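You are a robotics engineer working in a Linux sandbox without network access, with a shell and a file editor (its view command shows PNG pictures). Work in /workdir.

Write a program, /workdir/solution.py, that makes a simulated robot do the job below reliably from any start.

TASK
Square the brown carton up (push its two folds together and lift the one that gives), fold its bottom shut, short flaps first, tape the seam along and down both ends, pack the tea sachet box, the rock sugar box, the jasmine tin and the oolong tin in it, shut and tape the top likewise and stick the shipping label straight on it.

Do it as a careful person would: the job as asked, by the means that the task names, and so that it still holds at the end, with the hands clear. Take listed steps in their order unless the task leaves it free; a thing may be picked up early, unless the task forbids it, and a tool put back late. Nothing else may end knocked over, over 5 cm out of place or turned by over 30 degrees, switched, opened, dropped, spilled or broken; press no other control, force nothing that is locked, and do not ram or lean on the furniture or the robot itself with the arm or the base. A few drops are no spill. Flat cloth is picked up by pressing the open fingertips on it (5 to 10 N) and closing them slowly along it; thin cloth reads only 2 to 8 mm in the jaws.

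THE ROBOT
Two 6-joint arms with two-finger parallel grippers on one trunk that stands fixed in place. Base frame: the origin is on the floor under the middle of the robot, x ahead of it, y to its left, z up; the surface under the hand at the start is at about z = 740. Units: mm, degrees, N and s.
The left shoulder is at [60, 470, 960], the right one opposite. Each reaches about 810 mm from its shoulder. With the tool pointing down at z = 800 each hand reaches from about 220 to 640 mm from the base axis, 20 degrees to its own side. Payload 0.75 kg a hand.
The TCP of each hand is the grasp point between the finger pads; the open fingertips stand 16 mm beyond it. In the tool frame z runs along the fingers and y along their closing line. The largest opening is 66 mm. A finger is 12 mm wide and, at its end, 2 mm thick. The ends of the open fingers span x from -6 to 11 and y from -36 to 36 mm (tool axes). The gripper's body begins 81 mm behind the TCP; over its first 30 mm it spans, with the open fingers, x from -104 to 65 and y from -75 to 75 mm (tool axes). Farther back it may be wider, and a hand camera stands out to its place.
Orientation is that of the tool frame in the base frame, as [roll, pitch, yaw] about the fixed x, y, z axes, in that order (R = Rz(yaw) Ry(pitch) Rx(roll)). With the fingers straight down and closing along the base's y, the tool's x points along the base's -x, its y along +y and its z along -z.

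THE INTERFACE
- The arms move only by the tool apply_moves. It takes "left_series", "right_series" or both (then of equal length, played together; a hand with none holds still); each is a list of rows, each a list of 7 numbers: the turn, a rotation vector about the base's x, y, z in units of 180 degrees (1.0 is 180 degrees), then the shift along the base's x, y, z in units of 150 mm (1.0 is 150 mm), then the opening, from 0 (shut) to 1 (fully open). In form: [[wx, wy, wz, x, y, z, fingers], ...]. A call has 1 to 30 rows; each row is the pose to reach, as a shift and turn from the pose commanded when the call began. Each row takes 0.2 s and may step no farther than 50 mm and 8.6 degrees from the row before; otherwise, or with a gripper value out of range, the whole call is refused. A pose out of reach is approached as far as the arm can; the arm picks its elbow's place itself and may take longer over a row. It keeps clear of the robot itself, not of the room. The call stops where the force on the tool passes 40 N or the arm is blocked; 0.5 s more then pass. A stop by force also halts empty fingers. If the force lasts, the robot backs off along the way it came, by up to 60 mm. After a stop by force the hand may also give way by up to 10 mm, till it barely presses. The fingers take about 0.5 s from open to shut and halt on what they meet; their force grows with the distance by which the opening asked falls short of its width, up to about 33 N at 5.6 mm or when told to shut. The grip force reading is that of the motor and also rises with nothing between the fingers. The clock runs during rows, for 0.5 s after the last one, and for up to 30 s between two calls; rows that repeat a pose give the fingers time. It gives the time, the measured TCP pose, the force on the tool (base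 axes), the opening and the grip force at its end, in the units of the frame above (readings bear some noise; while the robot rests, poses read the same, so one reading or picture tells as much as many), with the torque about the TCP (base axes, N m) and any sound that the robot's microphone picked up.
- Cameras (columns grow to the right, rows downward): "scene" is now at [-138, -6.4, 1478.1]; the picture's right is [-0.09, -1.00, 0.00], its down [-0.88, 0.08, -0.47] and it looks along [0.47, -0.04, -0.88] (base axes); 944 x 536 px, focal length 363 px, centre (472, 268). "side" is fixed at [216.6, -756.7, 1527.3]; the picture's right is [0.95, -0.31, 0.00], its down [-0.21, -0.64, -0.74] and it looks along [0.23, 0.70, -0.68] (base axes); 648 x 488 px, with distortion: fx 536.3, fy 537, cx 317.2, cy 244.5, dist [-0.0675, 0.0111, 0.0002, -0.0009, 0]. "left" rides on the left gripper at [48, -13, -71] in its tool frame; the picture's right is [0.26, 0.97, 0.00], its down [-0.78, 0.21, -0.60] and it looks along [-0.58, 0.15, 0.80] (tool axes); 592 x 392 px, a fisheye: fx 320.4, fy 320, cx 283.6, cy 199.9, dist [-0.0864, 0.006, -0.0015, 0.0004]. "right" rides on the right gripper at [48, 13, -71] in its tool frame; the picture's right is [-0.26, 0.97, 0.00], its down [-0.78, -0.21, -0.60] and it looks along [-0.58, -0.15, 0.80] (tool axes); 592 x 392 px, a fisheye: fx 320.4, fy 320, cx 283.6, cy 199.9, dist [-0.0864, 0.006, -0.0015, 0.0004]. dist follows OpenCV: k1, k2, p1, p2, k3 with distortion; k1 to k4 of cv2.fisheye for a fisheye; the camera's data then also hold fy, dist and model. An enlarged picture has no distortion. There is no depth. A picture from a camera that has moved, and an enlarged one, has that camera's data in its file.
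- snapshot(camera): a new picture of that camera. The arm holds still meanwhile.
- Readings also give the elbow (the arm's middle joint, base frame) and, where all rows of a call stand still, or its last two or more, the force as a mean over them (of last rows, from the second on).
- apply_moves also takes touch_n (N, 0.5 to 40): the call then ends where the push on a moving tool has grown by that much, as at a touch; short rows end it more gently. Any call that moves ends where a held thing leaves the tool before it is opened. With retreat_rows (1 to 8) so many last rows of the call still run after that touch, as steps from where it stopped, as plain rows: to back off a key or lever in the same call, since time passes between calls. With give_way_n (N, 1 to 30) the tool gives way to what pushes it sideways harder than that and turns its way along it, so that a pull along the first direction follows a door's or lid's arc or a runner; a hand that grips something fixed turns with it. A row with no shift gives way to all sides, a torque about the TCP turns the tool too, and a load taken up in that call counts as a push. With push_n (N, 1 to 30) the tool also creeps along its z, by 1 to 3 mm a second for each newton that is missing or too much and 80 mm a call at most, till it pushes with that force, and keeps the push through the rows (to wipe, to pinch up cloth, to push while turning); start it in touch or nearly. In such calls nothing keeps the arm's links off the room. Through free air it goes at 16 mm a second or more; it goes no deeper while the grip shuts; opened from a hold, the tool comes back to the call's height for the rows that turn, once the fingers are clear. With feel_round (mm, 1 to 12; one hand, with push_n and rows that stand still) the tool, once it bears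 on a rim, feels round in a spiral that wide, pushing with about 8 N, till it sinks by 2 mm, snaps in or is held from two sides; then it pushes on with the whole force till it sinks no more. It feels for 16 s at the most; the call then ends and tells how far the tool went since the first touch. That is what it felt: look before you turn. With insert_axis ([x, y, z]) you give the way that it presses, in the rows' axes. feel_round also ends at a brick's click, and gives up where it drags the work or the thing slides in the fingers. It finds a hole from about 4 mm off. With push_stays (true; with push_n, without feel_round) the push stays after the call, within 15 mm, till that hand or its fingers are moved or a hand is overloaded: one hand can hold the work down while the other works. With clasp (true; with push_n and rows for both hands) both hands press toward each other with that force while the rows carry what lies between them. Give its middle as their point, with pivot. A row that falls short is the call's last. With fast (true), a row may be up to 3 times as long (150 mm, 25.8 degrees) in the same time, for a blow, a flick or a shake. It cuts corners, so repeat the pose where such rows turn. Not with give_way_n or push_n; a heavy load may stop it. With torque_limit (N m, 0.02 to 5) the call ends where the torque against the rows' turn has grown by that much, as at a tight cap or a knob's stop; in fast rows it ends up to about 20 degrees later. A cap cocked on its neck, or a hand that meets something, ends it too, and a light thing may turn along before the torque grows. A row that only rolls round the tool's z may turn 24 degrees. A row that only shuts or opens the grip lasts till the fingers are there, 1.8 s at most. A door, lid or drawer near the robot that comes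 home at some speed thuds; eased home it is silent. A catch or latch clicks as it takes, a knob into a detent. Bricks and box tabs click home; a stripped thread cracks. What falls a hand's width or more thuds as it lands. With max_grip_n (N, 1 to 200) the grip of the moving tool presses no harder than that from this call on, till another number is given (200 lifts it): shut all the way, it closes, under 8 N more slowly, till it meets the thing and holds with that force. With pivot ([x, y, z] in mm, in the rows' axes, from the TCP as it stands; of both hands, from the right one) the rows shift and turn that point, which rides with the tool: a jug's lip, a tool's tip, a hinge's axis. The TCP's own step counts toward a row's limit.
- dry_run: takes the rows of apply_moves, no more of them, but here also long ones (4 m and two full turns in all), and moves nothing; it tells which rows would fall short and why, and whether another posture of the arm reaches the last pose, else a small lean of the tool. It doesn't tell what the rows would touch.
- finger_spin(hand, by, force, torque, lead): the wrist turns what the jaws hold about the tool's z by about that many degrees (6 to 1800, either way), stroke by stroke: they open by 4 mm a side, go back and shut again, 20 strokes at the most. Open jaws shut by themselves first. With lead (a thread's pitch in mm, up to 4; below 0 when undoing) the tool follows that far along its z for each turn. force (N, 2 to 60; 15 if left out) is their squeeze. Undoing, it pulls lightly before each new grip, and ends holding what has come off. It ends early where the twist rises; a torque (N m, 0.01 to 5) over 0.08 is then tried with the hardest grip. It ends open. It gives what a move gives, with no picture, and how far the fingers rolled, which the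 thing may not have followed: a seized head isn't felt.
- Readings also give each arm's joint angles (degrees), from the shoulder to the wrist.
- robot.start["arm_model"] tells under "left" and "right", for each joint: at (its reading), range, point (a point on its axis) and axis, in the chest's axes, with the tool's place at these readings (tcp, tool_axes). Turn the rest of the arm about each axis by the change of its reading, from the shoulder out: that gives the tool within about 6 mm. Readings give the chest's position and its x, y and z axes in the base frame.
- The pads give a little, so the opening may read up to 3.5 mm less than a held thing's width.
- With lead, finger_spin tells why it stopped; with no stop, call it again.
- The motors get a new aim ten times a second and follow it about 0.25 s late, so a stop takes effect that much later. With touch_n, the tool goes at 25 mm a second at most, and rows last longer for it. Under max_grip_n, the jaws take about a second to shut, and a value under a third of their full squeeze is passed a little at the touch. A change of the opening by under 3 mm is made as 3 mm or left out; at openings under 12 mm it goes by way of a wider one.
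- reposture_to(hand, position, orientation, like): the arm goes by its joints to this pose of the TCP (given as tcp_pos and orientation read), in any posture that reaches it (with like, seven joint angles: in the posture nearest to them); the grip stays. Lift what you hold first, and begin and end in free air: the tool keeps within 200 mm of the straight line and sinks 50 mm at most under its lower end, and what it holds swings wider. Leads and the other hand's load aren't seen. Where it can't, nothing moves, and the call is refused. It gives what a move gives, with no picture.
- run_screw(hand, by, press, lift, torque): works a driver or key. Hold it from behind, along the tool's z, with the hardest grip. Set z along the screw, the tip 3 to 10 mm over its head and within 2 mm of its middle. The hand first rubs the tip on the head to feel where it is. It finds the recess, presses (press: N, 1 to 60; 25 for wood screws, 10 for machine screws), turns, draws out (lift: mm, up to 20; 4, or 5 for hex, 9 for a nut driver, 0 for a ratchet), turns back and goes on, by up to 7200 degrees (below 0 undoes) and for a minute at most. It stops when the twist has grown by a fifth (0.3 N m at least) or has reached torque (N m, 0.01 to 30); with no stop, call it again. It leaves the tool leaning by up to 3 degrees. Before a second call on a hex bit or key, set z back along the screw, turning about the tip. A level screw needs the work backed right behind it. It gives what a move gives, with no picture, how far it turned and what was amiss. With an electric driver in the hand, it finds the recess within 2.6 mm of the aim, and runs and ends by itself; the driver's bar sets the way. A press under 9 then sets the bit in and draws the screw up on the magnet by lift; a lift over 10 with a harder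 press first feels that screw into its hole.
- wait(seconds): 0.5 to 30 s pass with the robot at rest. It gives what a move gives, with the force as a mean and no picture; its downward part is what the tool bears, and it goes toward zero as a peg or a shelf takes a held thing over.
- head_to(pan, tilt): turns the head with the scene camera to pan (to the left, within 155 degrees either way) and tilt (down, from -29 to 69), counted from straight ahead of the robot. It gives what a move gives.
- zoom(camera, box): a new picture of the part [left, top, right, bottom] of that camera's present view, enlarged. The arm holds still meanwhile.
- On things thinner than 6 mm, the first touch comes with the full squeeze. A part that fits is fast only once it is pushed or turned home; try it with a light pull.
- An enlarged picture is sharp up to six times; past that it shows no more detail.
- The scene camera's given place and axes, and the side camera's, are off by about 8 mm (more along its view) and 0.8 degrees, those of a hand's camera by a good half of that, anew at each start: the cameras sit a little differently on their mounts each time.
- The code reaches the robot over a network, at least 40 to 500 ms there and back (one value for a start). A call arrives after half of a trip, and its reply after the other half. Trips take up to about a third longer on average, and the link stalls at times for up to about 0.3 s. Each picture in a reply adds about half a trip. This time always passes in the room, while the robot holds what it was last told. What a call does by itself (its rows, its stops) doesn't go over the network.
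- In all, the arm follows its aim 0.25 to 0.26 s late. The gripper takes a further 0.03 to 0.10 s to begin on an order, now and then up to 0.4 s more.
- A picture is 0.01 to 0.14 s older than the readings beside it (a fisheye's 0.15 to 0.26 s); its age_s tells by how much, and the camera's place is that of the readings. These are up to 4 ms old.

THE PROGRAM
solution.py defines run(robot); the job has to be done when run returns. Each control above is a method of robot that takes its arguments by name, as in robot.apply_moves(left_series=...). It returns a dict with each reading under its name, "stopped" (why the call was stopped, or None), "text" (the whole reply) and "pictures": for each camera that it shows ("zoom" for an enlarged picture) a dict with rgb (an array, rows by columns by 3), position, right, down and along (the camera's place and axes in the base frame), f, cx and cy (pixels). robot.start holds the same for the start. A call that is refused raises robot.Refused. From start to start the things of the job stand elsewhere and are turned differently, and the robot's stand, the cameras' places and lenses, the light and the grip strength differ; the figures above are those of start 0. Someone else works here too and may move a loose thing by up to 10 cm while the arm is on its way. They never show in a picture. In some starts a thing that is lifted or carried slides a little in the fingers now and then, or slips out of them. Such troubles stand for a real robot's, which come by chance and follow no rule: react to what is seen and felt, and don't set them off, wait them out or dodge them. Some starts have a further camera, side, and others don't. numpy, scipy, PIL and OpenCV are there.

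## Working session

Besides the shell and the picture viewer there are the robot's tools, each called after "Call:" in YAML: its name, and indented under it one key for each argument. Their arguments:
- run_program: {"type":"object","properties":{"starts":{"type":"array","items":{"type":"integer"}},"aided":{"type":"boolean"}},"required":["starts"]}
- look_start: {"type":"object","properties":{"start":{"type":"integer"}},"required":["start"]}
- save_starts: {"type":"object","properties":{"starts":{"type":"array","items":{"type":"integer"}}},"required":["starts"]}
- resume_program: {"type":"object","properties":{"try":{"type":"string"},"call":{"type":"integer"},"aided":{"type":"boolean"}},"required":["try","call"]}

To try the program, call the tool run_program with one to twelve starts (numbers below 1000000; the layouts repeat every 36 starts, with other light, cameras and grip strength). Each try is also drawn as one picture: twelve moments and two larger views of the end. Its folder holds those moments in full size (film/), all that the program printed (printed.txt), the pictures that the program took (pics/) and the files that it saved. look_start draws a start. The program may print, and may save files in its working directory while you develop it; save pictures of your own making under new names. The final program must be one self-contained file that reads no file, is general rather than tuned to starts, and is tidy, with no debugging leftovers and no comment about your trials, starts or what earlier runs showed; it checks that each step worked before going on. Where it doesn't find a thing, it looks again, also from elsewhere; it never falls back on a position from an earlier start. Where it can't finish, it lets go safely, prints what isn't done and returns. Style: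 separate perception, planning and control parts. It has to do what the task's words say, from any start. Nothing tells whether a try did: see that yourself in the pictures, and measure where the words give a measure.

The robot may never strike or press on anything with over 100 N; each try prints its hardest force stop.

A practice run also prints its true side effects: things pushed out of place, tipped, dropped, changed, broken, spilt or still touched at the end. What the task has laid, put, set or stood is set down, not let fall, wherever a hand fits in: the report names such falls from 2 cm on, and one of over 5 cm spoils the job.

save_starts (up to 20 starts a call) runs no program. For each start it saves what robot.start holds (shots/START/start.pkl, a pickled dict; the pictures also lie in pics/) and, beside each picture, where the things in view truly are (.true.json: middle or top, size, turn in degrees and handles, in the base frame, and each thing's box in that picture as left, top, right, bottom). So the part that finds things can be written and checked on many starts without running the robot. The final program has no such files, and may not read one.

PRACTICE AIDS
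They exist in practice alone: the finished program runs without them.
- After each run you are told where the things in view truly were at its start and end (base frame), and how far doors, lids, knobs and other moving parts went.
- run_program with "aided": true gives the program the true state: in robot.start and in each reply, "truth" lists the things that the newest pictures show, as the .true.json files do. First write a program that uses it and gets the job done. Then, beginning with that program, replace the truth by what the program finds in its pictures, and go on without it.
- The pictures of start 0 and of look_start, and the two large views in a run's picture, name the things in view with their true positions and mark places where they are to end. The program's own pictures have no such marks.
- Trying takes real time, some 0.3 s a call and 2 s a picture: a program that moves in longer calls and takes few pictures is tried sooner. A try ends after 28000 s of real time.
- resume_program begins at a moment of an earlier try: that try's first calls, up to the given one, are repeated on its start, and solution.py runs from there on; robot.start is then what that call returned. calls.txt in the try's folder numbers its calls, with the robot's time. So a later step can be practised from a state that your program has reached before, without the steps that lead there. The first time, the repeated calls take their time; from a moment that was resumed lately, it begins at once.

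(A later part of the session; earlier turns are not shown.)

```bash
cd /workdir && cat src/g_ways.py
```

```text
# ======================================================================================
# Planning: the hands' goals for each handling
# ======================================================================================

def reaching(point, R, opening, force=NO_FORCE, part=TIP):
    """The goal that brings a part of the tool to the point."""
    return Goal(point - R @ part, R, opening, force, part)


def leaning(out, lean):
    """The axes of a hand that points down, with its camera toward out, and that leans that way."""
    return frame(-Z * cos(lean) - out * sin(lean), out)


def raised(goal, by):
    return goal._replace(p=goal.p + Z * by)


def backed(goal, by):
    return goal._replace(p=goal.p - goal.R[:, 2] * by)


def holding(thing, held, opening=0):
    """The goal at which a thing that is held like this, in the tool's axes, has the given pose."""
    R = thing.R @ held.R.T
    return Goal(thing.p - R @ held.p, R, opening)


def in_tool(goal, thing):
    return Pose(goal.p, goal.R).inverse().place(thing)


def for_both(goal_of):
    """Turns a function that gives one hand's goal into one that gives the pair of goals."""
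    return lambda *values, **named: {hand: goal_of(hand, *values, **named) for hand in HANDS}


def shifts(start, end, count=8, pivot=0):
    """The carton at the stations of a move to the end's place and heading; it turns about a point pivot to its left."""
    first, last = (vec(carton.x, carton.y, 0) + toward(carton.yaw + 90) * pivot for carton in (start, end))
    stations = []
    for share in np.linspace(0, 1, count + 1):
        yaw = start.yaw + wrap(end.yaw - start.yaw) * share
        x, y, _ = first + (last - first) * share - toward(yaw + 90) * pivot
        stations.append(start._replace(x=x, y=y, yaw=yaw))
    return stations


def stands_at(carton, place, within):
    return max(np.hypot(carton.x - place.x, carton.y - place.y), 3 * abs(wrap(carton.yaw - place.yaw))) < within


def places(carton, xs, ys, yaws):
    """The carton at all these places and headings, the nearest to the first ones first."""
    found = sorted(itertools.product(xs, ys, yaws), key=lambda v: np.linalg.norm((vec(*v) - (xs[0], ys[0], yaws[0])) * (1, 1, 3)))
    return [carton._replace(x=x, y=y, yaw=yaw) for x, y, yaw in found]


# ---- The goods

def height_of(good):
    return np.ptp(good.corners()[:, 2])


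def grasps(good, leans):
    """How one of the goods lies in the tool when it is taken from above, for each lean."""
    if good.round and abs(good.R[2, 2]) > 0.9:
        lines = [toward(angle) for angle in (0, 90, 45, 135, 22, 112, 67, 157)]
    else:
        lines = [axis for axis, half in zip(good.R.T, good.half) if abs(axis[2]) < 0.1 and half < 30]
    tip = good.p + Z * (height_of(good) / 2 - 20)
    return [in_tool(reaching(tip, leaning(np.cross(line, Z) * sign, lean), 0), good)
            for lean in leans for line in lines for sign in (1, -1)]


def width_in(held):
    return 2 * held.half[0] if held.round and abs(held.R[1, 2]) < 0.5 else 2 * np.abs(held.R[1]) @ held.half


def picking(hand, good, held):
    grasp = holding(good, held, FULL_OPENING)
    return Way(hand, [raised(grasp, 62), grasp])


def carrying(hand, good, held, target):
    start, end = holding(good, held, FULL_OPENING), holding(target, held, FULL_OPENING)
    return Way(hand, [raised(start, 62), start, raised(start, 62), raised(end, 62), end])


def is_stowed(good, slack=0):
    """Whether one of the goods is out of the way of the work on the carton, and handy for the left hand."""
    x, y, z = good.corners().T
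    return (z.max() < TABLE + 60 and z.min() < TABLE + 4 and x.min() > 215 - slack and y.min() > 195 - slack
            and not ((x < 415 - slack) & (y < 350 - slack)).any()
            and 200 - slack < np.linalg.norm(flat(good.p - shoulder(LEFT))) < 555 + slack)


def settings(world, name, xs, ys):
    """One of the goods lying flat at these places, the nearest first."""
    good = world[name]
    attitude = good.R if height_of(good) < 60 else np.eye(3)
    for x, y in sorted(itertools.product(xs, ys), key=lambda spot: np.linalg.norm(spot - good.p[:2])):
        for turn in sorted(range(-150, 181, 30), key=abs):
            yield resting(GOODS[name], attitude, x, y, turn, world.floor(vec(x, y, TABLE)))


def has_room(world, name, target):
    corners, others = target.corners(), world.blocks(name)
    return (min(map(world.inland, corners[::2])) > 22 and stacked(others).distance(corners).min() > 30
            and target.distance(np.vstack([part.corners() for part in others])).min() > 30
            and len({world.floor(corner) for corner in corners[::2]}) == 1)


def removals(world, name):
    """The hands, grasps and places with which one of the goods can be stowed, or else handed over to the left."""
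    good, blocks = world[name], world.blocks(name)
    helds = grasps(good, (6, -6, 16, -16, 26, -26, 36, -36) if height_of(good) < 60 else (45, -45))
    slots = filter(is_stowed, settings(world, name, range(260, 620, 20), range(220, 620, 20)))
    handy = settings(world, name, range(300, 440, 25), range(-20, 90, 25))
    for hand, targets in ((LEFT, slots), (RIGHT, handy)):
        usable = list(itertools.islice((held for held in helds if rate(picking(hand, good, held), blocks)[0] > 0.5), 6))
        if usable:
            for target in itertools.islice((target for target in targets if has_room(world, name, target)), 150):
                yield from ((hand, held, target) for held in usable if holding(target, held).R[2, 2] < -0.6)


# Where each of the goods is set in (along, across), the side of the hand's camera, the hand's lean,
# and how far along it is then shoved, as the hand only fits into the middle of the carton.
Berth = namedtuple('Berth', 'along across side lean shoved')
BERTHS = {TEA: Berth(-26, 0, -1, 6, -48), SUGAR: Berth(26, 0, -1, 6, 53),
          JASMINE: Berth(-5, -31, -1, -6, 0), OOLONG: Berth(5, 31, 1, -6, 0)}


def setting_in(box, held, berth):
    R = leaning(box.across * berth.side, berth.lean)
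    good = Pose(np.zeros(3), R).place(held)
    goal = Goal(at_height(box.at(berth.along, berth.across), FLOOR + height_of(good) / 2 + 2) - good.p, R, 0)
    return [goal._replace(p=box.at(28, 25, 120)), raised(goal, 115), raised(goal, 50), goal]


def shoving(box, end):
    """Closed fingers go down behind one of the goods, lean as they push it toward an end, and come out."""
    way = np.sign(end)
    stations = (-20, 60, 0), (-20, 22, 0), (0, 20, 15), (abs(end), 20, 22), (abs(end) - 12, 24, 16), (0, 62, 0), (0, 112, 0)
    return [reaching(at_height(box.at(along * way), FLOOR + up),
                     frame(box.along * way * tan(lean) + box.across * tan(8) - Z, -box.across), 6)
            for along, up, lean in stations]


# ---- The lying carton

@for_both
def dragging(hand, tube, spread, up=0, force=0):
    """Open fingertips on the flat carton, on a line through its middle that is turned by spread."""
    out = toward(tube.yaw + 90 + spread) * OUTWARD[hand]
    return reaching(tube.at(-75, 2 * BOARD + up) + out * 100, leaning(out, 20), 56, -Z * force, HEEL)


def rim_of(tube):
    """Small balls round the flat carton."""
    sides = [(x, z) for x in np.linspace(-185, 185, 9) for z in np.linspace(-125, 125, 7) if abs(x) > 180 or abs(z) > 120]
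    return vec(*[(*tube.pose().at(x, 0, z), 4) for x, z in sides])


def carried(goal, balls):
    """Balls in the axes of the tool at this goal."""
    return np.column_stack([(balls[:, :3] - goal.p) @ goal.R, balls[:, 3]])


def drag(tube, place, count, skew):
    """The first stations of the flat carton's way to the place, and the hands' spread for them."""
    stations = shifts(tube, place, 12, -75)[:count]
    return stations, skew - wrap(stations[0].yaw + stations[-1].yaw, 720) / 2


def drag_ways(stations, spread):
    left, right = each_hand(dragging(stations[0], spread, 60), *[dragging(tube, spread) for tube in stations])
    return [left, right, Way(RIGHT, right.goals[2:], carried(right.goals[1], rim_of(stations[0])))]


def at_fold(hand, tube, point, force=NO_FORCE, lean=18, part=TOE):
    return reaching(point, leaning(tube.left * OUTWARD[hand], lean), 6.6, force, part)


def left_lean(opened):
    """The left hand leans away as the wall beside it rises."""
    return np.interp(opened, (32, 45, 58, 70), (18, 22, 34, 42))


@for_both
def beside_folds(hand, tube, gap, up):
    lean = left_lean(tube.opened) if hand == LEFT else 18
    return at_fold(hand, tube, tube.folds()[hand] + tube.left * OUTWARD[hand] * gap + Z * up, lean=lean)


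def on_arc(tube, hinge, angle, force=NO_FORCE, up=0):
    """The right hand at the fold that rises round the hinge."""
    return at_fold(RIGHT, tube, hinge + 150 * (Z * sin(angle) - tube.left * cos(angle)) + Z * up, force)


def raising_fold(tube, foot, hinge, angle):
    """The left hand backs its fold at the foot while the right one pushes the other fold up."""
    push, lean = np.interp(angle, (16, 24, 32, 45, 80), (26, 20, 13, 10, 6)), left_lean(angle)
    way = unit(tube.left * (220 + 150 * cos(angle)) - Z * 150 * sin(angle))
    heel = foot + tube.left * 12 * cos(lean) - Z * 1.7
    return {LEFT: at_fold(LEFT, tube, heel, -tube.left * push * (way @ tube.left) - Z, lean, HEEL),
            RIGHT: on_arc(tube, hinge, angle, way * push)}


def squaring_ways(tube):
    """All that the arms have to reach, once the carton lies here, till it stands."""
    hinge, opened = tube.at(-110, 10), tube._replace(opened=86)
    left, right = each_hand(beside_folds(tube, 14, 60), beside_folds(tube, 0, 4))
    return [left, right._replace(goals=right.goals + [on_arc(tube, hinge, angle) for angle in (45, 90, 120, 147)]),
            Way(RIGHT, right.goals[1:], carried(right.goals[1], rim_of(tube))),
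            *standing_ways(opened, Box(290, 0, 90))]


@for_both
def pinching_ends(hand, pose, opening, back=0, up=0):
    """The fingers round a bottom short flap of the carton that has this pose."""
    R = pose.R @ frame(Z * cos(44) - Y * sin(44), -Y)
    return Goal(pose.at(110 * OUTWARD[hand], 20, -103 - back) + Z * up, R, opening)


def standing_up(tube, box):
    """The carton's poses from lying to standing on its top flaps."""
    start, end = tube.pose(), Pose(vec(box.x, box.y, TABLE + 125), frame(-Z, box.along))
    turn = turn_of(end.R @ start.R.T)
    return [start, *[Pose(at_height(start.p + (end.p - start.p) * f, TABLE + 12 + 78 * cos(90 * f) + 125 * sin(90 * f)),
                          turned_by(turn * f) @ start.R) for f in np.linspace(0, 1, 11)], end]


def standing_ways(tube, box):
    poses = standing_up(tube, box)
    return each_hand(pinching_ends(poses[0], 50, 68, 110), pinching_ends(poses[0], 50, 68, 8),
                     *[pinching_ends(pose, 0) for pose in poses], pinching_ends(poses[-1], 40, up=48))


# ---- The standing carton

def pinching_flap(flap, way, box, opening, back=0):
    """The fingers round an upright flap."""
    crease, side = box.creases()[flap]
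    return Goal(crease + 52 * rot(side, box.flaps[flap]) @ Z + Z * back, frame(-Z, side * way), opening)


def steadying(box, opening, back=0):
    """The right hand round the corner of the splayed near flap."""
    crease, point = box.on_long_flap(RIGHT, 0, 0, along=-85), box.on_long_flap(RIGHT, box.near, 54, along=-85)
    return backed(Goal(point, frame(unit(crease - point) * cos(35) + box.along * sin(35), box.along), opening), back)


@for_both
def at_short_flap(hand, box, inward, up, lean=8):
    """Closed fingertips inward of a short flap's crease and above it; the hands lean away from each other."""
    out = box.along * OUTWARD[hand]
    z = box.across * tan(25) - out * tan(lean) - Z
    return reaching(box.at(0, 28, up - 6) + out * (111 - inward), frame(z, np.cross(box.along, z)), 6)


# The stations of the fingers that fold the short flaps: from outside, and as deep as the goods or the walls allow.
SHORT_START = (-45, 120), (-35, 55)
SHORT_FOLD = (0, 55), (25, 50), (42, 30), (42, 5), (40, -16)
SHORT_OVERBEND = (32, -25, 6), (22, -36, 1), (10, -39, -4)
SHORT_LEAVE = (38, -14), (40, 40), (25, 120)


def short_flap_ways(box):
    deep = SHORT_OVERBEND if box.rim == ON_FLAPS else ()
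    return each_hand(*[at_short_flap(box, *station) for station in (*SHORT_START, *SHORT_FOLD, *deep, *SHORT_LEAVE)])


def at_long_flap(hand, box, angle, off=4, force=0, lean=38, skew=0, reach=58, along=0):
    """Closed fingertips off a long flap that is folded in by angle."""
    inward = rot(Z, skew) @ box.across * -OUTWARD[hand]
    return reaching(box.on_long_flap(hand, angle, reach, off, along), frame(inward * sin(lean) - Z * cos(lean), box.along),
                    6, -Z * force)


at_long_flaps = for_both(at_long_flap)
LEAVING_FLAP = (70, 4), (45, 8), (20, 20), (20, 60)  # angle and distance of a finger that lets a long flap spring back
RAIL = vec(17, 0, -73)


def long_flap_ways(box):
    return each_hand(at_long_flaps(box, 0, 40, reach=110), at_long_flaps(box, 0, 25), at_long_flaps(box, 45), at_long_flaps(box, 100))


def railing(box, up, force=0, back=0):
    """The rail of the right hand lies along the seam, where it holds both short flaps down."""
    R = frame(box.across * sin(57) - Z * cos(57), -Z)
    return backed(reaching(box.at(0, -19, up - 2), R, 6, -Z * force, RAIL), back)


def far_flap(box, angle, off=4, force=0):
    return at_long_flap(LEFT, box, angle, off - 2, force, lean=50)


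def near_flap(box, angle, off=4, force=0):
    return at_long_flap(RIGHT, box, angle, off - 2, force, lean=42, skew=28)


def shutting_ways(box):
    return [Way(LEFT, [raised(far_flap(box, box.far, 45), 80), far_flap(box, box.far, 32), far_flap(box, 0), far_flap(box, 90)]),
            Way(RIGHT, [railing(box, 150), railing(box, 3), railing(box, 70, back=110), raised(near_flap(box, box.near, 60), 90),
                        near_flap(box, box.near, 35), near_flap(box, 0), near_flap(box, 90)])]


@for_both
def splaying(hand, box, out, up):
    side = box.across * OUTWARD[hand]
    return reaching(box.at(15 * OUTWARD[hand], 0, up - 2) + side * out, frame(-Z, -side), FULL_OPENING, part=TOE)


def splaying_ways(box):
    return each_hand(splaying(box, 60, 115), splaying(box, 60, 55),
                     *[splaying(box, 75 + 55 * sin(angle), 55 * cos(angle)) for angle in (35, 60, 80, 100)],
                     splaying(box, 122, 10), splaying(box, 100, 50), splaying(box, 95, 110))


def packing_ways(box):
    tin = in_tool(Goal(Z * 17, DOWN), resting(GOODS[JASMINE], np.eye(3), 0, 0, 0, -21))
    return [Way(RIGHT, [steadying(box, 50, 76), steadying(box, 0)]),
            *[Way(LEFT, setting_in(box, tin, berth)) for berth in BERTHS.values()]]


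def astride(box, up, opening=FULL_OPENING, force=0):
    """The left hand with a finger on each long flap."""
    return reaching(box.at(75, 0, up), leaning(box.along, 15), opening, -Z * force)


@for_both
def clasping(hand, box, gap=0, force=0, up=0):
    """Hands that point down and hold the shut carton between its ends."""
    out = box.along * OUTWARD[hand]
    return reaching(box.at(0, 0, up - 25) + out * (113.5 + gap), leaning(out, 3), 60, -out * force, TOE)


@for_both
def flipping(hand, box, angle, gap=0, force=0, up=0):
    """Level hands, rolled by angle, that hold the carton between its ends."""
    out = box.along * OUTWARD[hand]
    return reaching(at_height(box.at(), TABLE + 90 + up) + out * (113.5 + gap), frame(-out, rot(box.along, angle) @ Z),
                    60, -out * force)


def turning_over(start, end, force):
    return [flipping(box, angle, 0, force, 15 + 75 * min(1, 2 * cos(angle)))
            for box, angle in zip(shifts(start, end, 18), np.linspace(90, -90, 19))]


def flipping_ways(start, end):
    return each_hand(flipping(start, 90, 60, up=150), flipping(start, 90, 25), *turning_over(start, end, 0),
                     flipping(end, -90, 25), flipping(end, -90, 60, up=150))


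# ---- The tape gun

GUN_GRASP = Pose(vec(-54, -17.8, -4), frame(-Z, X))  # the tool in the gun's axes
GUN_HELD = GUN_GRASP.inverse()


def at_handle(gun, lean, opening):
    return Goal(gun.at(*GUN_GRASP.p), rot(gun.R[:, 0], lean) @ gun.R @ GUN_GRASP.R, opening)


def raising(gun, held, lean, spin, drag):
    """Goals that raise the gun from lying to hanging, while its nose bears it and is dragged back."""
    ahead = gun.R[:, 0]
    start, bearing = rot(ahead, lean) @ gun.R, rot(Z, spin) @ ahead
    turn = turn_of(frame(np.cross(bearing, Z), bearing * cos(80) - Z * sin(80)) @ start.T)
    goals = []
    for share in np.linspace(0, 1, 11):
        R = turned_by(turn * share) @ start
        tilt = np.degrees(np.arccos(R[2, 2]))
        nose = gun.at(*GUN_NOSE) - ahead * drag * share + Z * (12 * sin(tilt) + 2 * max(0, tilt - 66))
        goals.append(holding(Pose(nose - R @ GUN_NOSE, R), held))
    return goals + [raised(goals[-1], 60)]


def fetching(gun, lean, spin):
    grasp = at_handle(gun, lean, 50)
    return Way(RIGHT, [raised(backed(grasp, 50), 60), backed(grasp, 50), grasp, *raising(gun, GUN_HELD, lean, spin, 100)[1:]],
               bend=-1)


def gun_balls(held):
    return cover(placed(held, GUN_PARTS))


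def rolling(box, held, along, up, angle):
    """The gun's roller in the seam's plane; angle is that of its handle over the way that it runs."""
    R = frame(-box.across, -box.along * cos(angle) - Z * sin(angle)) @ held.R.T
    return reaching(box.at(along, 0, up), R, 0, part=held.at(*GUN_ROLLER))


# The stations of the tape's run, as rolling takes them.
AT_END = 125.5
BEFORE_END = (-170, 80, 110), (-150, -55, 140), (-135, -62, 140)
UP_END = [(-AT_END, up, 140) for up in (-62, -54, -38, -20, -5)]
OVER_EDGE = (-127, 12, 130), (-119, 23, 110), (-102, 22, 90)
FIRST_HALF = [(along, 12, 90) for along in (-102, -90, -65, -40)]
SECOND_HALF = *[(along, 12, 70) for along in (-15, 15, 50, 80)], (100, 12, 65)
OFF_EDGE = (116, 19, 50), (134, 12, 35), (137, -4, 22), (135, -20, 22)
CUTS = [(AT_END, -64, angle) for angle in (50, 55, 60)]
AFTER_END = (150, -55, 50), (170, 60, 65), (100, 120, 70)


def down_end(box):
    """On a low carton, the handle has to rise as the roller goes down, to clear the robot's stand."""
    return [(AT_END, up, np.interp(box.rim + up, (780, 826, 860), (36, 22, 14))) for up in (-20, -32, -48, -64)]


def beside_tape(box, up, force=0):
    """The left hand holds the carton down by its far flap."""
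    return at_long_flap(LEFT, box, 90, up + 2, force, reach=22, along=-10)


def taping_ways(box, held=GUN_HELD):
    stations = *BEFORE_END, *UP_END[-1:], *OVER_EDGE, *SECOND_HALF, *OFF_EDGE, *down_end(box), CUTS[1], *AFTER_END[:2]
    return [Way(RIGHT, [rolling(box, held, *station) for station in stations], gun_balls(held), -1),
            Way(LEFT, [astride(box, 110), astride(box, 0), astride(box, 45), beside_tape(box, 50), beside_tape(box, 0)])]


def viewing_end(box, pitch, turn, roll):
    """The right hand's camera looks at the end that is turned away from the head."""
    way = rot(Z, turn) @ box.along * cos(pitch) - Z * sin(pitch)
    return reaching(box.at(-LONG / 2, 0, -25), frame(way, rot(way, roll) @ Z), FULL_OPENING, part=vec(-45, 0, 130))


# ---- The label

LABEL_ACROSS = -36  # the label's place beside the seam
LAYING = (-21, 75), (-21, 56), (-27, 42), (-33, 28), (-38, 14), (-40, 6)  # the fingertips, along and up


def at_label(point, ahead, roll, opening):
    return reaching(point, frame(ahead * cos(28) - Z * sin(28), np.cross(Z, ahead) * roll), opening)


def at_feeder(feeder, roll, inward, up, opening):
    """The fingertips inward of the label's free end and above it."""
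    return at_label(feeder.at(inward - LABEL_HALF[0], 0, LABEL_HEIGHT + up), feeder.R[:, 0], roll, opening)


def laying(box, roll, along, up, opening=0):
    return at_label(box.at(along, LABEL_ACROSS, up), box.along, roll, opening)


def label_ways(feeder, box, roll):
    return [Way(RIGHT, [at_feeder(feeder, roll, *station, 30) for station in ((-40, 60), (-25, 3), (17, -3), (0, 60), (-20, 130))]),
            Way(RIGHT, [laying(box, roll, *station) for station in ((-21, 130), *LAYING, (-75, 12), (-130, 60))])]


def dabbing(box, along, across, up, force=0):
    return reaching(box.at(along, LABEL_ACROSS + across, up), frame(-box.along * sin(20) - Z * cos(20), box.across),
                    14, -Z * force)
```

```bash
cd /workdir && cat src/h_crew.py src/b_control.py
```

```text
# ======================================================================================
# The job: finding things and getting to them
# ======================================================================================

SURVEY = vec((10, -25, 130, 0, 35, -15), (65, -20, 130, -15, 30, -5), (30, -5, 115, -30, 30, -100),
             (60, 5, 80, -55, 75, -110), (70, 10, 125, -80, 50, 120), (55, 22, 105, -90, 45, 125),
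             (45, 0, 105, 30, 25, 125), (20, -15, 120, 85, 35, 125))
TABLE_PARTS = (vec(450, 300, 760), 230), (vec(480, -430, 760), 230), (vec(370, -40, 760), 220)
UNSEEN = {'table things': block((150, -700, 700), (800, 700, 830)), LEAFLET: block((520, -400, 700), (900, 400, 1010))}


class Crew:
    """The arms and the cameras, with what is known of the things on the table."""

    def __init__(self, robot):
        self.motion = Motion(robot)
        self.sight = Sight(self.motion)
        self.world = World(UNSEEN)
        self.loads = {}  # for each hand that is at work, the balls of what it carries

    def free_hands(self):
        return [hand for hand in HANDS if hand not in self.loads]

    def space(self, hand):
        other = self.motion[OTHER[hand]]
        return Space(hand, [TABLE_TOP, *self.world.blocks()],
                     arm_balls(other.hand, other.q, other.opening, self.loads.get(other.hand, NO_BALLS)),
                     self.loads.get(hand, NO_BALLS))

    def travel(self, hand, q):
        arm = self.motion[hand]
        if np.abs(arm.plan_q - q).max() > 0.5:
            self.motion.follow(hand, self.space(hand).route(arm.plan_q, q, arm.goal.opening), 0.6 if hand in self.loads else 1)

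    def park(self, *hands):
        for hand in hands or self.free_hands():
            self.travel(hand, PARKED)

    def begin(self, ways, *without):
        """Brings each hand to the start of its first way, in a posture from which it can follow that."""
        firsts = {way.hand: way for way in ways[::-1]}
        for hand, way in sorted(firsts.items()):
            q = rate(way, self.world.blocks(*without))[1]
            if q is None:
                raise Unreachable(f'there is no room for the {hand} arm')
            self.travel(hand, q)
            self.motion.go(hand, way.goals[0])
        return list(firsts)

    def calibrate(self):
        """Looks at the table from many sides, and learns from that how the joints and cameras truly sit."""
        calibration = self.sight.calibration
        self.motion.call('head_to', pan=0, tilt=52)
        self.park()
        calibration.add(self.sight.shot())
        for part in ((vec(680, 0, 850), 200), *TABLE_PARTS):
            calibration.add(self.sight.enlarged(*part))
        for postures in (SURVEY, SURVEY + vec(-6, -5, 4, 10, 6, 20)):
            for hand in HANDS:
                for q in postures:
                    self.travel(hand, q)
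                    calibration.add(self.sight.shot(hand))
                self.park(hand)
            if calibration.solve() < 2:
                break
        else:
            raise Trouble('the cameras could not be calibrated')
        for hand in HANDS:
            self.motion[hand].calibrate(calibration.offsets(hand))
        self.sight.balance()

    def survey(self):
        self.calibrate()
        self.world.table = find_table(self.sight.picture(self.sight.overview))
        self.world[LEAFLET] = find_leaflet(self.sight.calibration.cloud()) or UNSEEN[LEAFLET]
        unseen = self.world.pop('table things')
        missed = self.take_stock(GUN, FEEDER, CARTON, *GOODS)
        self.world['table things'] = unseen
        for name in missed:
            self.locate(name)
        del self.world['table things']

    def wide_pictures(self):
        return [self.sight.picture(self.sight.enlarged(*part)) for part in TABLE_PARTS]

    def take_stock(self, *names):
        """Looks where these things are now. Returns the names of those that weren't seen."""
        self.park()
        pictures = self.wide_pictures()
        return [name for name in names if not self.note(name, pictures)]

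    def note(self, name, pictures, loose=0.1):
        found = self.world.seek(name, pictures, loose)
        if found is not None:
            self.world[name] = found
        return found is not None

    def close_pictures(self, name, hands=()):
        corners = self.world.corners(name)
        return self.sight.pictures(corners.mean(axis=0), np.ptp(corners, axis=0).max() / 2 + 60, hands)

    def looks_for(self, name, hands):
        """Pictures of where a thing was, then of the whole table, then from the hands at other places."""
        if name in self.world:
            yield self.close_pictures(name, hands)
        self.park()
        wide = self.wide_pictures()
        yield wide
        for hand in self.free_hands():
            for q in SURVEY[::2]:
                if self.space(hand).clearance(q, FULL_OPENING) > MARGIN:
                    self.travel(hand, q)
                    yield [self.sight.picture(self.sight.shot(hand)), *wide]
            self.park(hand)

    def locate(self, name, hands=(), loose=0.1):
        if not any(self.note(name, pictures, loose) for pictures in self.looks_for(name, hands)):
            raise Trouble(f'the {name} is not to be found')
        return self.world[name]

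    def inspect(self, *guesses, loose=5):
        """Takes the free hands away and looks at the carton, which may be in the state of any of the guesses."""
        self.world[CARTON] = guesses[0] if guesses else self.world[CARTON]
        self.park()
        if len(guesses) > 1:
            pictures = self.close_pictures(CARTON)
            found = [World({**self.world, CARTON: guess}, self.world.table).seek(CARTON, pictures, loose)
                     for guess in guesses]
            self.world[CARTON] = max(filter(None, found), default=guesses[0],
                                     key=lambda carton: merit(agreement(carton.blocks(), pictures)))
        return self.locate(CARTON, loose=loose)

    def approach(self, name, options, ways_for, *without):
        """Brings the hands to the start of the best option's ways, and makes sure that the thing is still there."""
        for _ in range(3):
            option = choose(options(), ways_for, self.world.blocks(name, *without))
            hands = self.begin(ways_for(option), name, *without)
            before = self.world.corners(name)
            self.locate(name, hands)
            if np.abs(self.world.corners(name) - before).max() < 20 and all(
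                    np.linalg.norm(self.motion[way.hand].goal.p - way.goals[0].p) < 40 for way in ways_for(option)[:len(hands)]):
                return option
        raise Trouble(f'the {name} does not stay in its place')

    def back_off(self, hand):
        """Opens a hand a little and takes it away from what it touches, by the freest of a few short ways."""
        arm = self.motion[hand]
        arm.stay()
        self.motion.grip(hand, min(arm.opening + 14, FULL_OPENING), max_grip_n=200)
        space = self.space(hand)
        ends = [arm.goal._replace(p=arm.goal.p + unit(way) * reach)
                for reach in (90, 45) for way in (-arm.R[:, 2], Z - arm.R[:, 2], Z)]
        ends = [(goal, arm.plan(self.motion.cut({hand: [goal]}, 28, 5)[hand])[-1][1])
                for goal in ends if self.motion.reaches({hand: [goal]})]
        if ends:
            self.motion.go(hand, max(ends, key=lambda end: min(space.clearance(end[1], arm.opening), MARGIN))[0], step=12)


# ======================================================================================
# Control
# ======================================================================================

FRICTION_LAG = np.array([0.18, 0.22, 0.13, 0.18, 0.25, 0.23])  # degrees that an unloaded joint trails by
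STIFFNESS = np.array([2.7, 2.6, 3.0, 1.27, 1.3, 0.6])         # N m per degree
JOINT_ROWS = np.array([0.3, 0.3, 0.25, 0.12, 0.17, 0.15])      # rows that a free move takes for each degree
STRAIGHT_WRIST = 14                                            # with less bend, a pose hardly fixes the posture
NO_FORCE = np.zeros(3)

# A tool pose, the opening in mm, and a force for the tool to exert at a point given in its own axes.
Goal = namedtuple('Goal', 'p R opening force point', defaults=(None, NO_FORCE, TIP))


class Unreachable(Trouble):
    """An arm has no posture or no free way for a goal."""


class Stopped(Trouble):
    """The robot ended a move early."""


def joint_lead(hand, q, play, force, point):
    """How far the joints' aim must lead q to make up for friction and sag and to exert the force."""
    points, axes, p, R = arm_chain(hand, q)
    out = np.cross(axes[1], Z)
    upper, fore = (points[2] - points[1]) @ out / 300, (points[3] - points[2]) @ out / 300
    droop = axes @ np.cross(R[:, 2], -Z)
    sag = vec(0, upper + 0.7 * fore + 0.15 * droop[1], 0.45 * fore + 0.1 * droop[2], 0.45 * droop[3],
              0.25 * droop[4], 0)
    torque = np.sum(axes * np.cross(p + R @ point - points, force), axis=1) / 1000
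    flex = torque / STIFFNESS
    return (FRICTION_LAG + 0.72 * np.abs(sag - 0.3 * flex)) * play - 1.05 * sag + flex


def between(a, b, share):
    R = turned_by(turn_of(b.R @ a.R.T) * share) @ a.R
    mix = [u + (v - u) * share for u, v in ((a.p, b.p), (a.opening, b.opening), (a.force, b.force))]
    return Goal(mix[0], R, mix[1], mix[2], b.point)


def cut(last, ways, step, turn):
    """Cuts the hands' ways, which are played together and follow on from their last goals, into short steps."""
    fine = {hand: [] for hand in ways}
    for goals in zip(*ways.values()):
        goals = {hand: goal if goal.opening is not None else goal._replace(opening=last[hand].opening)
                 for hand, goal in zip(ways, goals)}
        count = max(max(np.linalg.norm(goal.p - last[hand].p) / step,
                        np.linalg.norm(turn_of(goal.R @ last[hand].R.T)) / turn,
                        np.linalg.norm(goal.force - last[hand].force) / 5, 1) for hand, goal in goals.items())
        count = int(np.ceil(count - 1e-6))
        for hand, goal in goals.items():
            fine[hand] += [between(last[hand], goal, (k + 1) / count) for k in range(count)]
        last = goals
    return fine


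class Arm:
    """What is wanted of one arm, what it was told, and what it reads."""

    def __init__(self, hand, reply):
        self.hand = hand
        self.offsets = np.zeros(6)
        self.read(reply)
        self.goal = Goal(self.p, self.R, self.opening)
        self.trim = np.zeros(3), np.eye(3)
        self.plan_q, self.play = self.q, np.zeros(6)
        self.sent = self.aim(self.goal, self.q, self.play)

    def read(self, reply):
        self.told = (vec(*reply[self.hand + '_tcp_pos']),
                     Rotation.from_euler('xyz', reply[self.hand + '_orientation'], degrees=True).as_matrix())
        rough = np.delete(reply[self.hand + '_joint angles'], 2)
        exact = next_posture(self.hand, *self.told, rough, jump=3)
        self.q = (rough if exact is None else exact) + self.offsets
        self.p, self.R = arm_chain(self.hand, self.q)[2:]
        self.force = vec(*reply[self.hand + '_contact_force'])
        self.opening = float(reply[self.hand + '_gripper_width'])

    def calibrate(self, offsets):
        """From now on, poses are those that the arm truly has if its joints are that far beyond their readings."""
        change, self.offsets = offsets - self.offsets, offsets.copy()
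        self.q, self.plan_q = self.q + change, self.plan_q + change
        self.p, self.R = arm_chain(self.hand, self.q)[2:]
        p, R = arm_chain(self.hand, self.plan_q)[2:]
        self.goal = self.goal._replace(p=p, R=R)

    def at(self, point):
        return self.p + self.R @ point

    def goal_at(self, q):
        return Goal(*arm_chain(self.hand, q)[2:], self.goal.opening)

    def miss(self, point=TIP):
        """From where a point of the tool is to where it is wanted."""
        return self.goal.p + self.goal.R @ point - self.at(point)

    def aim(self, goal, q, play):
        p, R = arm_chain(self.hand, q - self.offsets + joint_lead(self.hand, q, play, goal.force, goal.point))[2:]
        return p + self.trim[0], R @ self.trim[1]

    def plan(self, goals):
        """For each goal of a finely cut way: the goal, its posture, the joints' play and the pose to ask for."""
        q, play, rows = self.plan_q, self.play, []
        for goal in goals:
            new = next_posture(self.hand, goal.p, goal.R, q)
            if new is None:
                raise Unreachable(f'the {self.hand} arm cannot reach {np.round(goal.p)}')
            q, play = new, np.clip(play + (new - q) / 0.1, -1, 1)
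            rows.append((goal, q, play, self.aim(goal, q, play)))
        return rows

    def learn(self):
        """In free air, what the tool misses its goal by is added to all further aims."""
        self.trim = self.trim[0] + self.goal.p - self.p, self.trim[1] @ self.R.T @ self.goal.R
        self.plan_q = self.q

    def steer(self, by):
        self.trim = self.trim[0] + by, self.trim[1]

    def stay(self):
        """Takes the place where the tool stands for its goal."""
        self.goal = self.goal._replace(p=self.p, R=self.R, force=NO_FORCE)
        self.plan_q = self.q


class Motion:
    """Moves the arms along straight ways, making up for their soft joints."""

    def __init__(self, robot):
        self.robot = robot
        self.arms = {hand: Arm(hand, robot.start) for hand in HANDS}
        self.sounds = []

    def __getitem__(self, hand):
        return self.arms[hand]

    def call(self, name, **arguments):
        try:
            reply = getattr(self.robot, name)(**arguments)
        except self.robot.Refused as refusal:
            raise Unreachable(f'the robot refused a call: {refusal}') from refusal
        for line in reply['text'].splitlines():
            if line.startswith('heard:'):
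                self.sounds += line[len('heard:'):].replace(',', ' ').split()
        if 'left_tcp_pos' in reply:
            for arm in self.arms.values():
                arm.read(reply)
        return reply

    def rest(self, seconds):
        self.call('wait', seconds=seconds)

    def cut(self, ways, step, turn):
        """The ways in short steps, shorter still where the wrist's joints turn fast."""
        ahead = list(zip(*cut({hand: self[hand].goal for hand in ways}, ways, step, turn).values()))
        done, now = [[self[hand].goal for hand in ways]], [self[hand].plan_q for hand in ways]
        while ahead:
            then = [next_posture(hand, goal.p, goal.R, q, jump=16) for hand, goal, q in zip(ways, ahead[0], now)]
            stuck = [k for k, q in enumerate(then) if q is None]
            if not stuck:
                done.append(ahead.pop(0))
                now = then
                continue
            a, b = done[-1][stuck[0]], ahead[0][stuck[0]]
            if np.linalg.norm(b.p - a.p) / 4 + np.linalg.norm(turn_of(b.R @ a.R.T)) < 0.3:
                raise Unreachable(f'the {list(ways)[stuck[0]]} arm cannot reach {np.round(b.p)}')
            ahead.insert(0, [between(u, v, 0.5) for u, v in zip(done[-1], ahead[0])])
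        return dict(zip(ways, zip(*done[1:])))

    def reaches(self, ways):
        try:
            for hand, goals in self.cut(ways, 28, 5.5).items():
                self[hand].plan(goals)
        except Unreachable:
            return False
        return True

    def move(self, ways, step=28, turn=5.5, free=True, **options):
        """Plays the hands' lists of goals; free says that they end in free air, where a miss can be learned from."""
        plans = {hand: self[hand].plan(goals) for hand, goals in self.cut(ways, step, turn).items()}
        count = len(next(iter(plans.values())))
        for first in range(0, count, 24):
            part = {hand: rows[first:first + 24] for hand, rows in plans.items()}
            reply = self.call('apply_moves', **self.series(part), **options)
            for hand, rows in part.items():
                arm = self[hand]
                arm.goal, arm.plan_q, arm.play, arm.sent = rows[-1]
            if reply['stopped']:
                if 'now the measured one' in reply['stopped']:
                    for arm in self.arms.values():
                        arm.stay()
                        arm.sent = arm.told
                raise Stopped(reply['stopped'])
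        if free:
            for hand in ways:
                self[hand].learn()

    def series(self, part):
        """The rows for apply_moves; an overlong step is halved for all hands."""
        rows = {}
        for hand, plan in part.items():
            p0, R0 = self[hand].sent
            rows[hand] = np.array([[0] * 6 + [self[hand].goal.opening]]
                                  + [[*turn_of(R @ R0.T), *(p - p0), goal.opening] for goal, _, _, (p, R) in plan])
        steps = np.max([np.maximum(np.linalg.norm(np.diff(r[:, :3], axis=0), axis=1) / 8.3,
                                   np.linalg.norm(np.diff(r[:, 3:6], axis=0), axis=1) / 48) for r in rows.values()], 0)
        times = np.concatenate([k + np.arange(1, int(s) + 2) / (int(s) + 1) for k, s in enumerate(steps)])
        scale = [180] * 3 + [150] * 3 + [FULL_OPENING]
        series = {}
        for hand, r in rows.items():
            r = np.column_stack([np.interp(times, np.arange(len(r)), column) for column in r.T]) / scale
            r[:, 6] = np.clip(r[:, 6], 0, 1)
            series[hand + '_series'] = r.tolist()
        return series

    def follow(self, hand, path, pace=1.0):
        """Moves a hand through these postures, joint by joint."""
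        arm, goals = self[hand], []
        for start, end in zip(path, path[1:]):
            count = int(np.abs(end - start) @ JOINT_ROWS / pace) + 1
            steps = list(np.linspace(start, end, count + 1)[1:])
            if start[4] * end[4] < 0:
                goals += [arm.goal_at(q) for q in steps if q[4] * np.sign(start[4]) > STRAIGHT_WRIST]
                if goals:
                    self.move({hand: goals}, 48, 8, free=False)
                goals, steps = [], [q for q in steps[:-1] if q[4] * np.sign(end[4]) > STRAIGHT_WRIST] + [end]
                self.reposture(hand, steps[0])
            goals += [arm.goal_at(q) for q in steps]
        self.move({hand: goals}, 48, 8)

    def reposture(self, hand, q):
        """Brings an arm into a posture by its joints, as is needed to pass the straight wrist."""
        arm = self[hand]
        arm.trim, arm.play = (np.zeros(3), np.eye(3)), np.zeros(6)
        p, R = arm.aim(arm.goal_at(q), q, arm.play)
        self.call('reposture_to', hand=hand, position=p.tolist(), like=np.insert(q - arm.offsets, 2, 0).tolist(),
                  orientation=Rotation.from_matrix(R).as_euler('xyz', degrees=True).tolist())
        arm.goal, arm.plan_q, arm.sent = arm.goal_at(q), q, (p, R)

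    def go(self, hand, *goals, **options):
        self.move({hand: list(goals)}, **options)

    def together(self, *pairs, **options):
        """Moves both hands through pairs of goals."""
        self.move({hand: [pair[hand] for pair in pairs] for hand in HANDS}, **options)

    def shifted(self, hand, by, **changes):
        goal = self[hand].goal
        return goal._replace(p=goal.p + by, **changes)

    def shift(self, hand, by, **options):
        self.go(hand, self.shifted(hand, by), **options)

    def settle(self, *hands, within=1.2):
        """Brings hands in free air closer to their goals."""
        for _ in range(2):
            off = [hand for hand in hands if np.linalg.norm(self[hand].miss()) > within]
            if off:
                self.move({hand: [self[hand].goal] for hand in off})

    def grip(self, hand, opening, **options):
        self.go(hand, *[self[hand].goal._replace(opening=opening)] * 2, free=False, **options)

    def feel(self, hand, direction, reach, lag=2.5, step=3.0, point=TIP):
        """Goes on in short steps till the tool is held back by lag. Says whether it was."""
        start = self[hand].miss(point) @ direction
        for _ in range(int(np.ceil(reach / step))):
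            self.shift(hand, direction * step, free=False)
            if self[hand].miss(point) @ direction - max(min(start, 1.0), -1.0) > lag:
                return True
        return False
```

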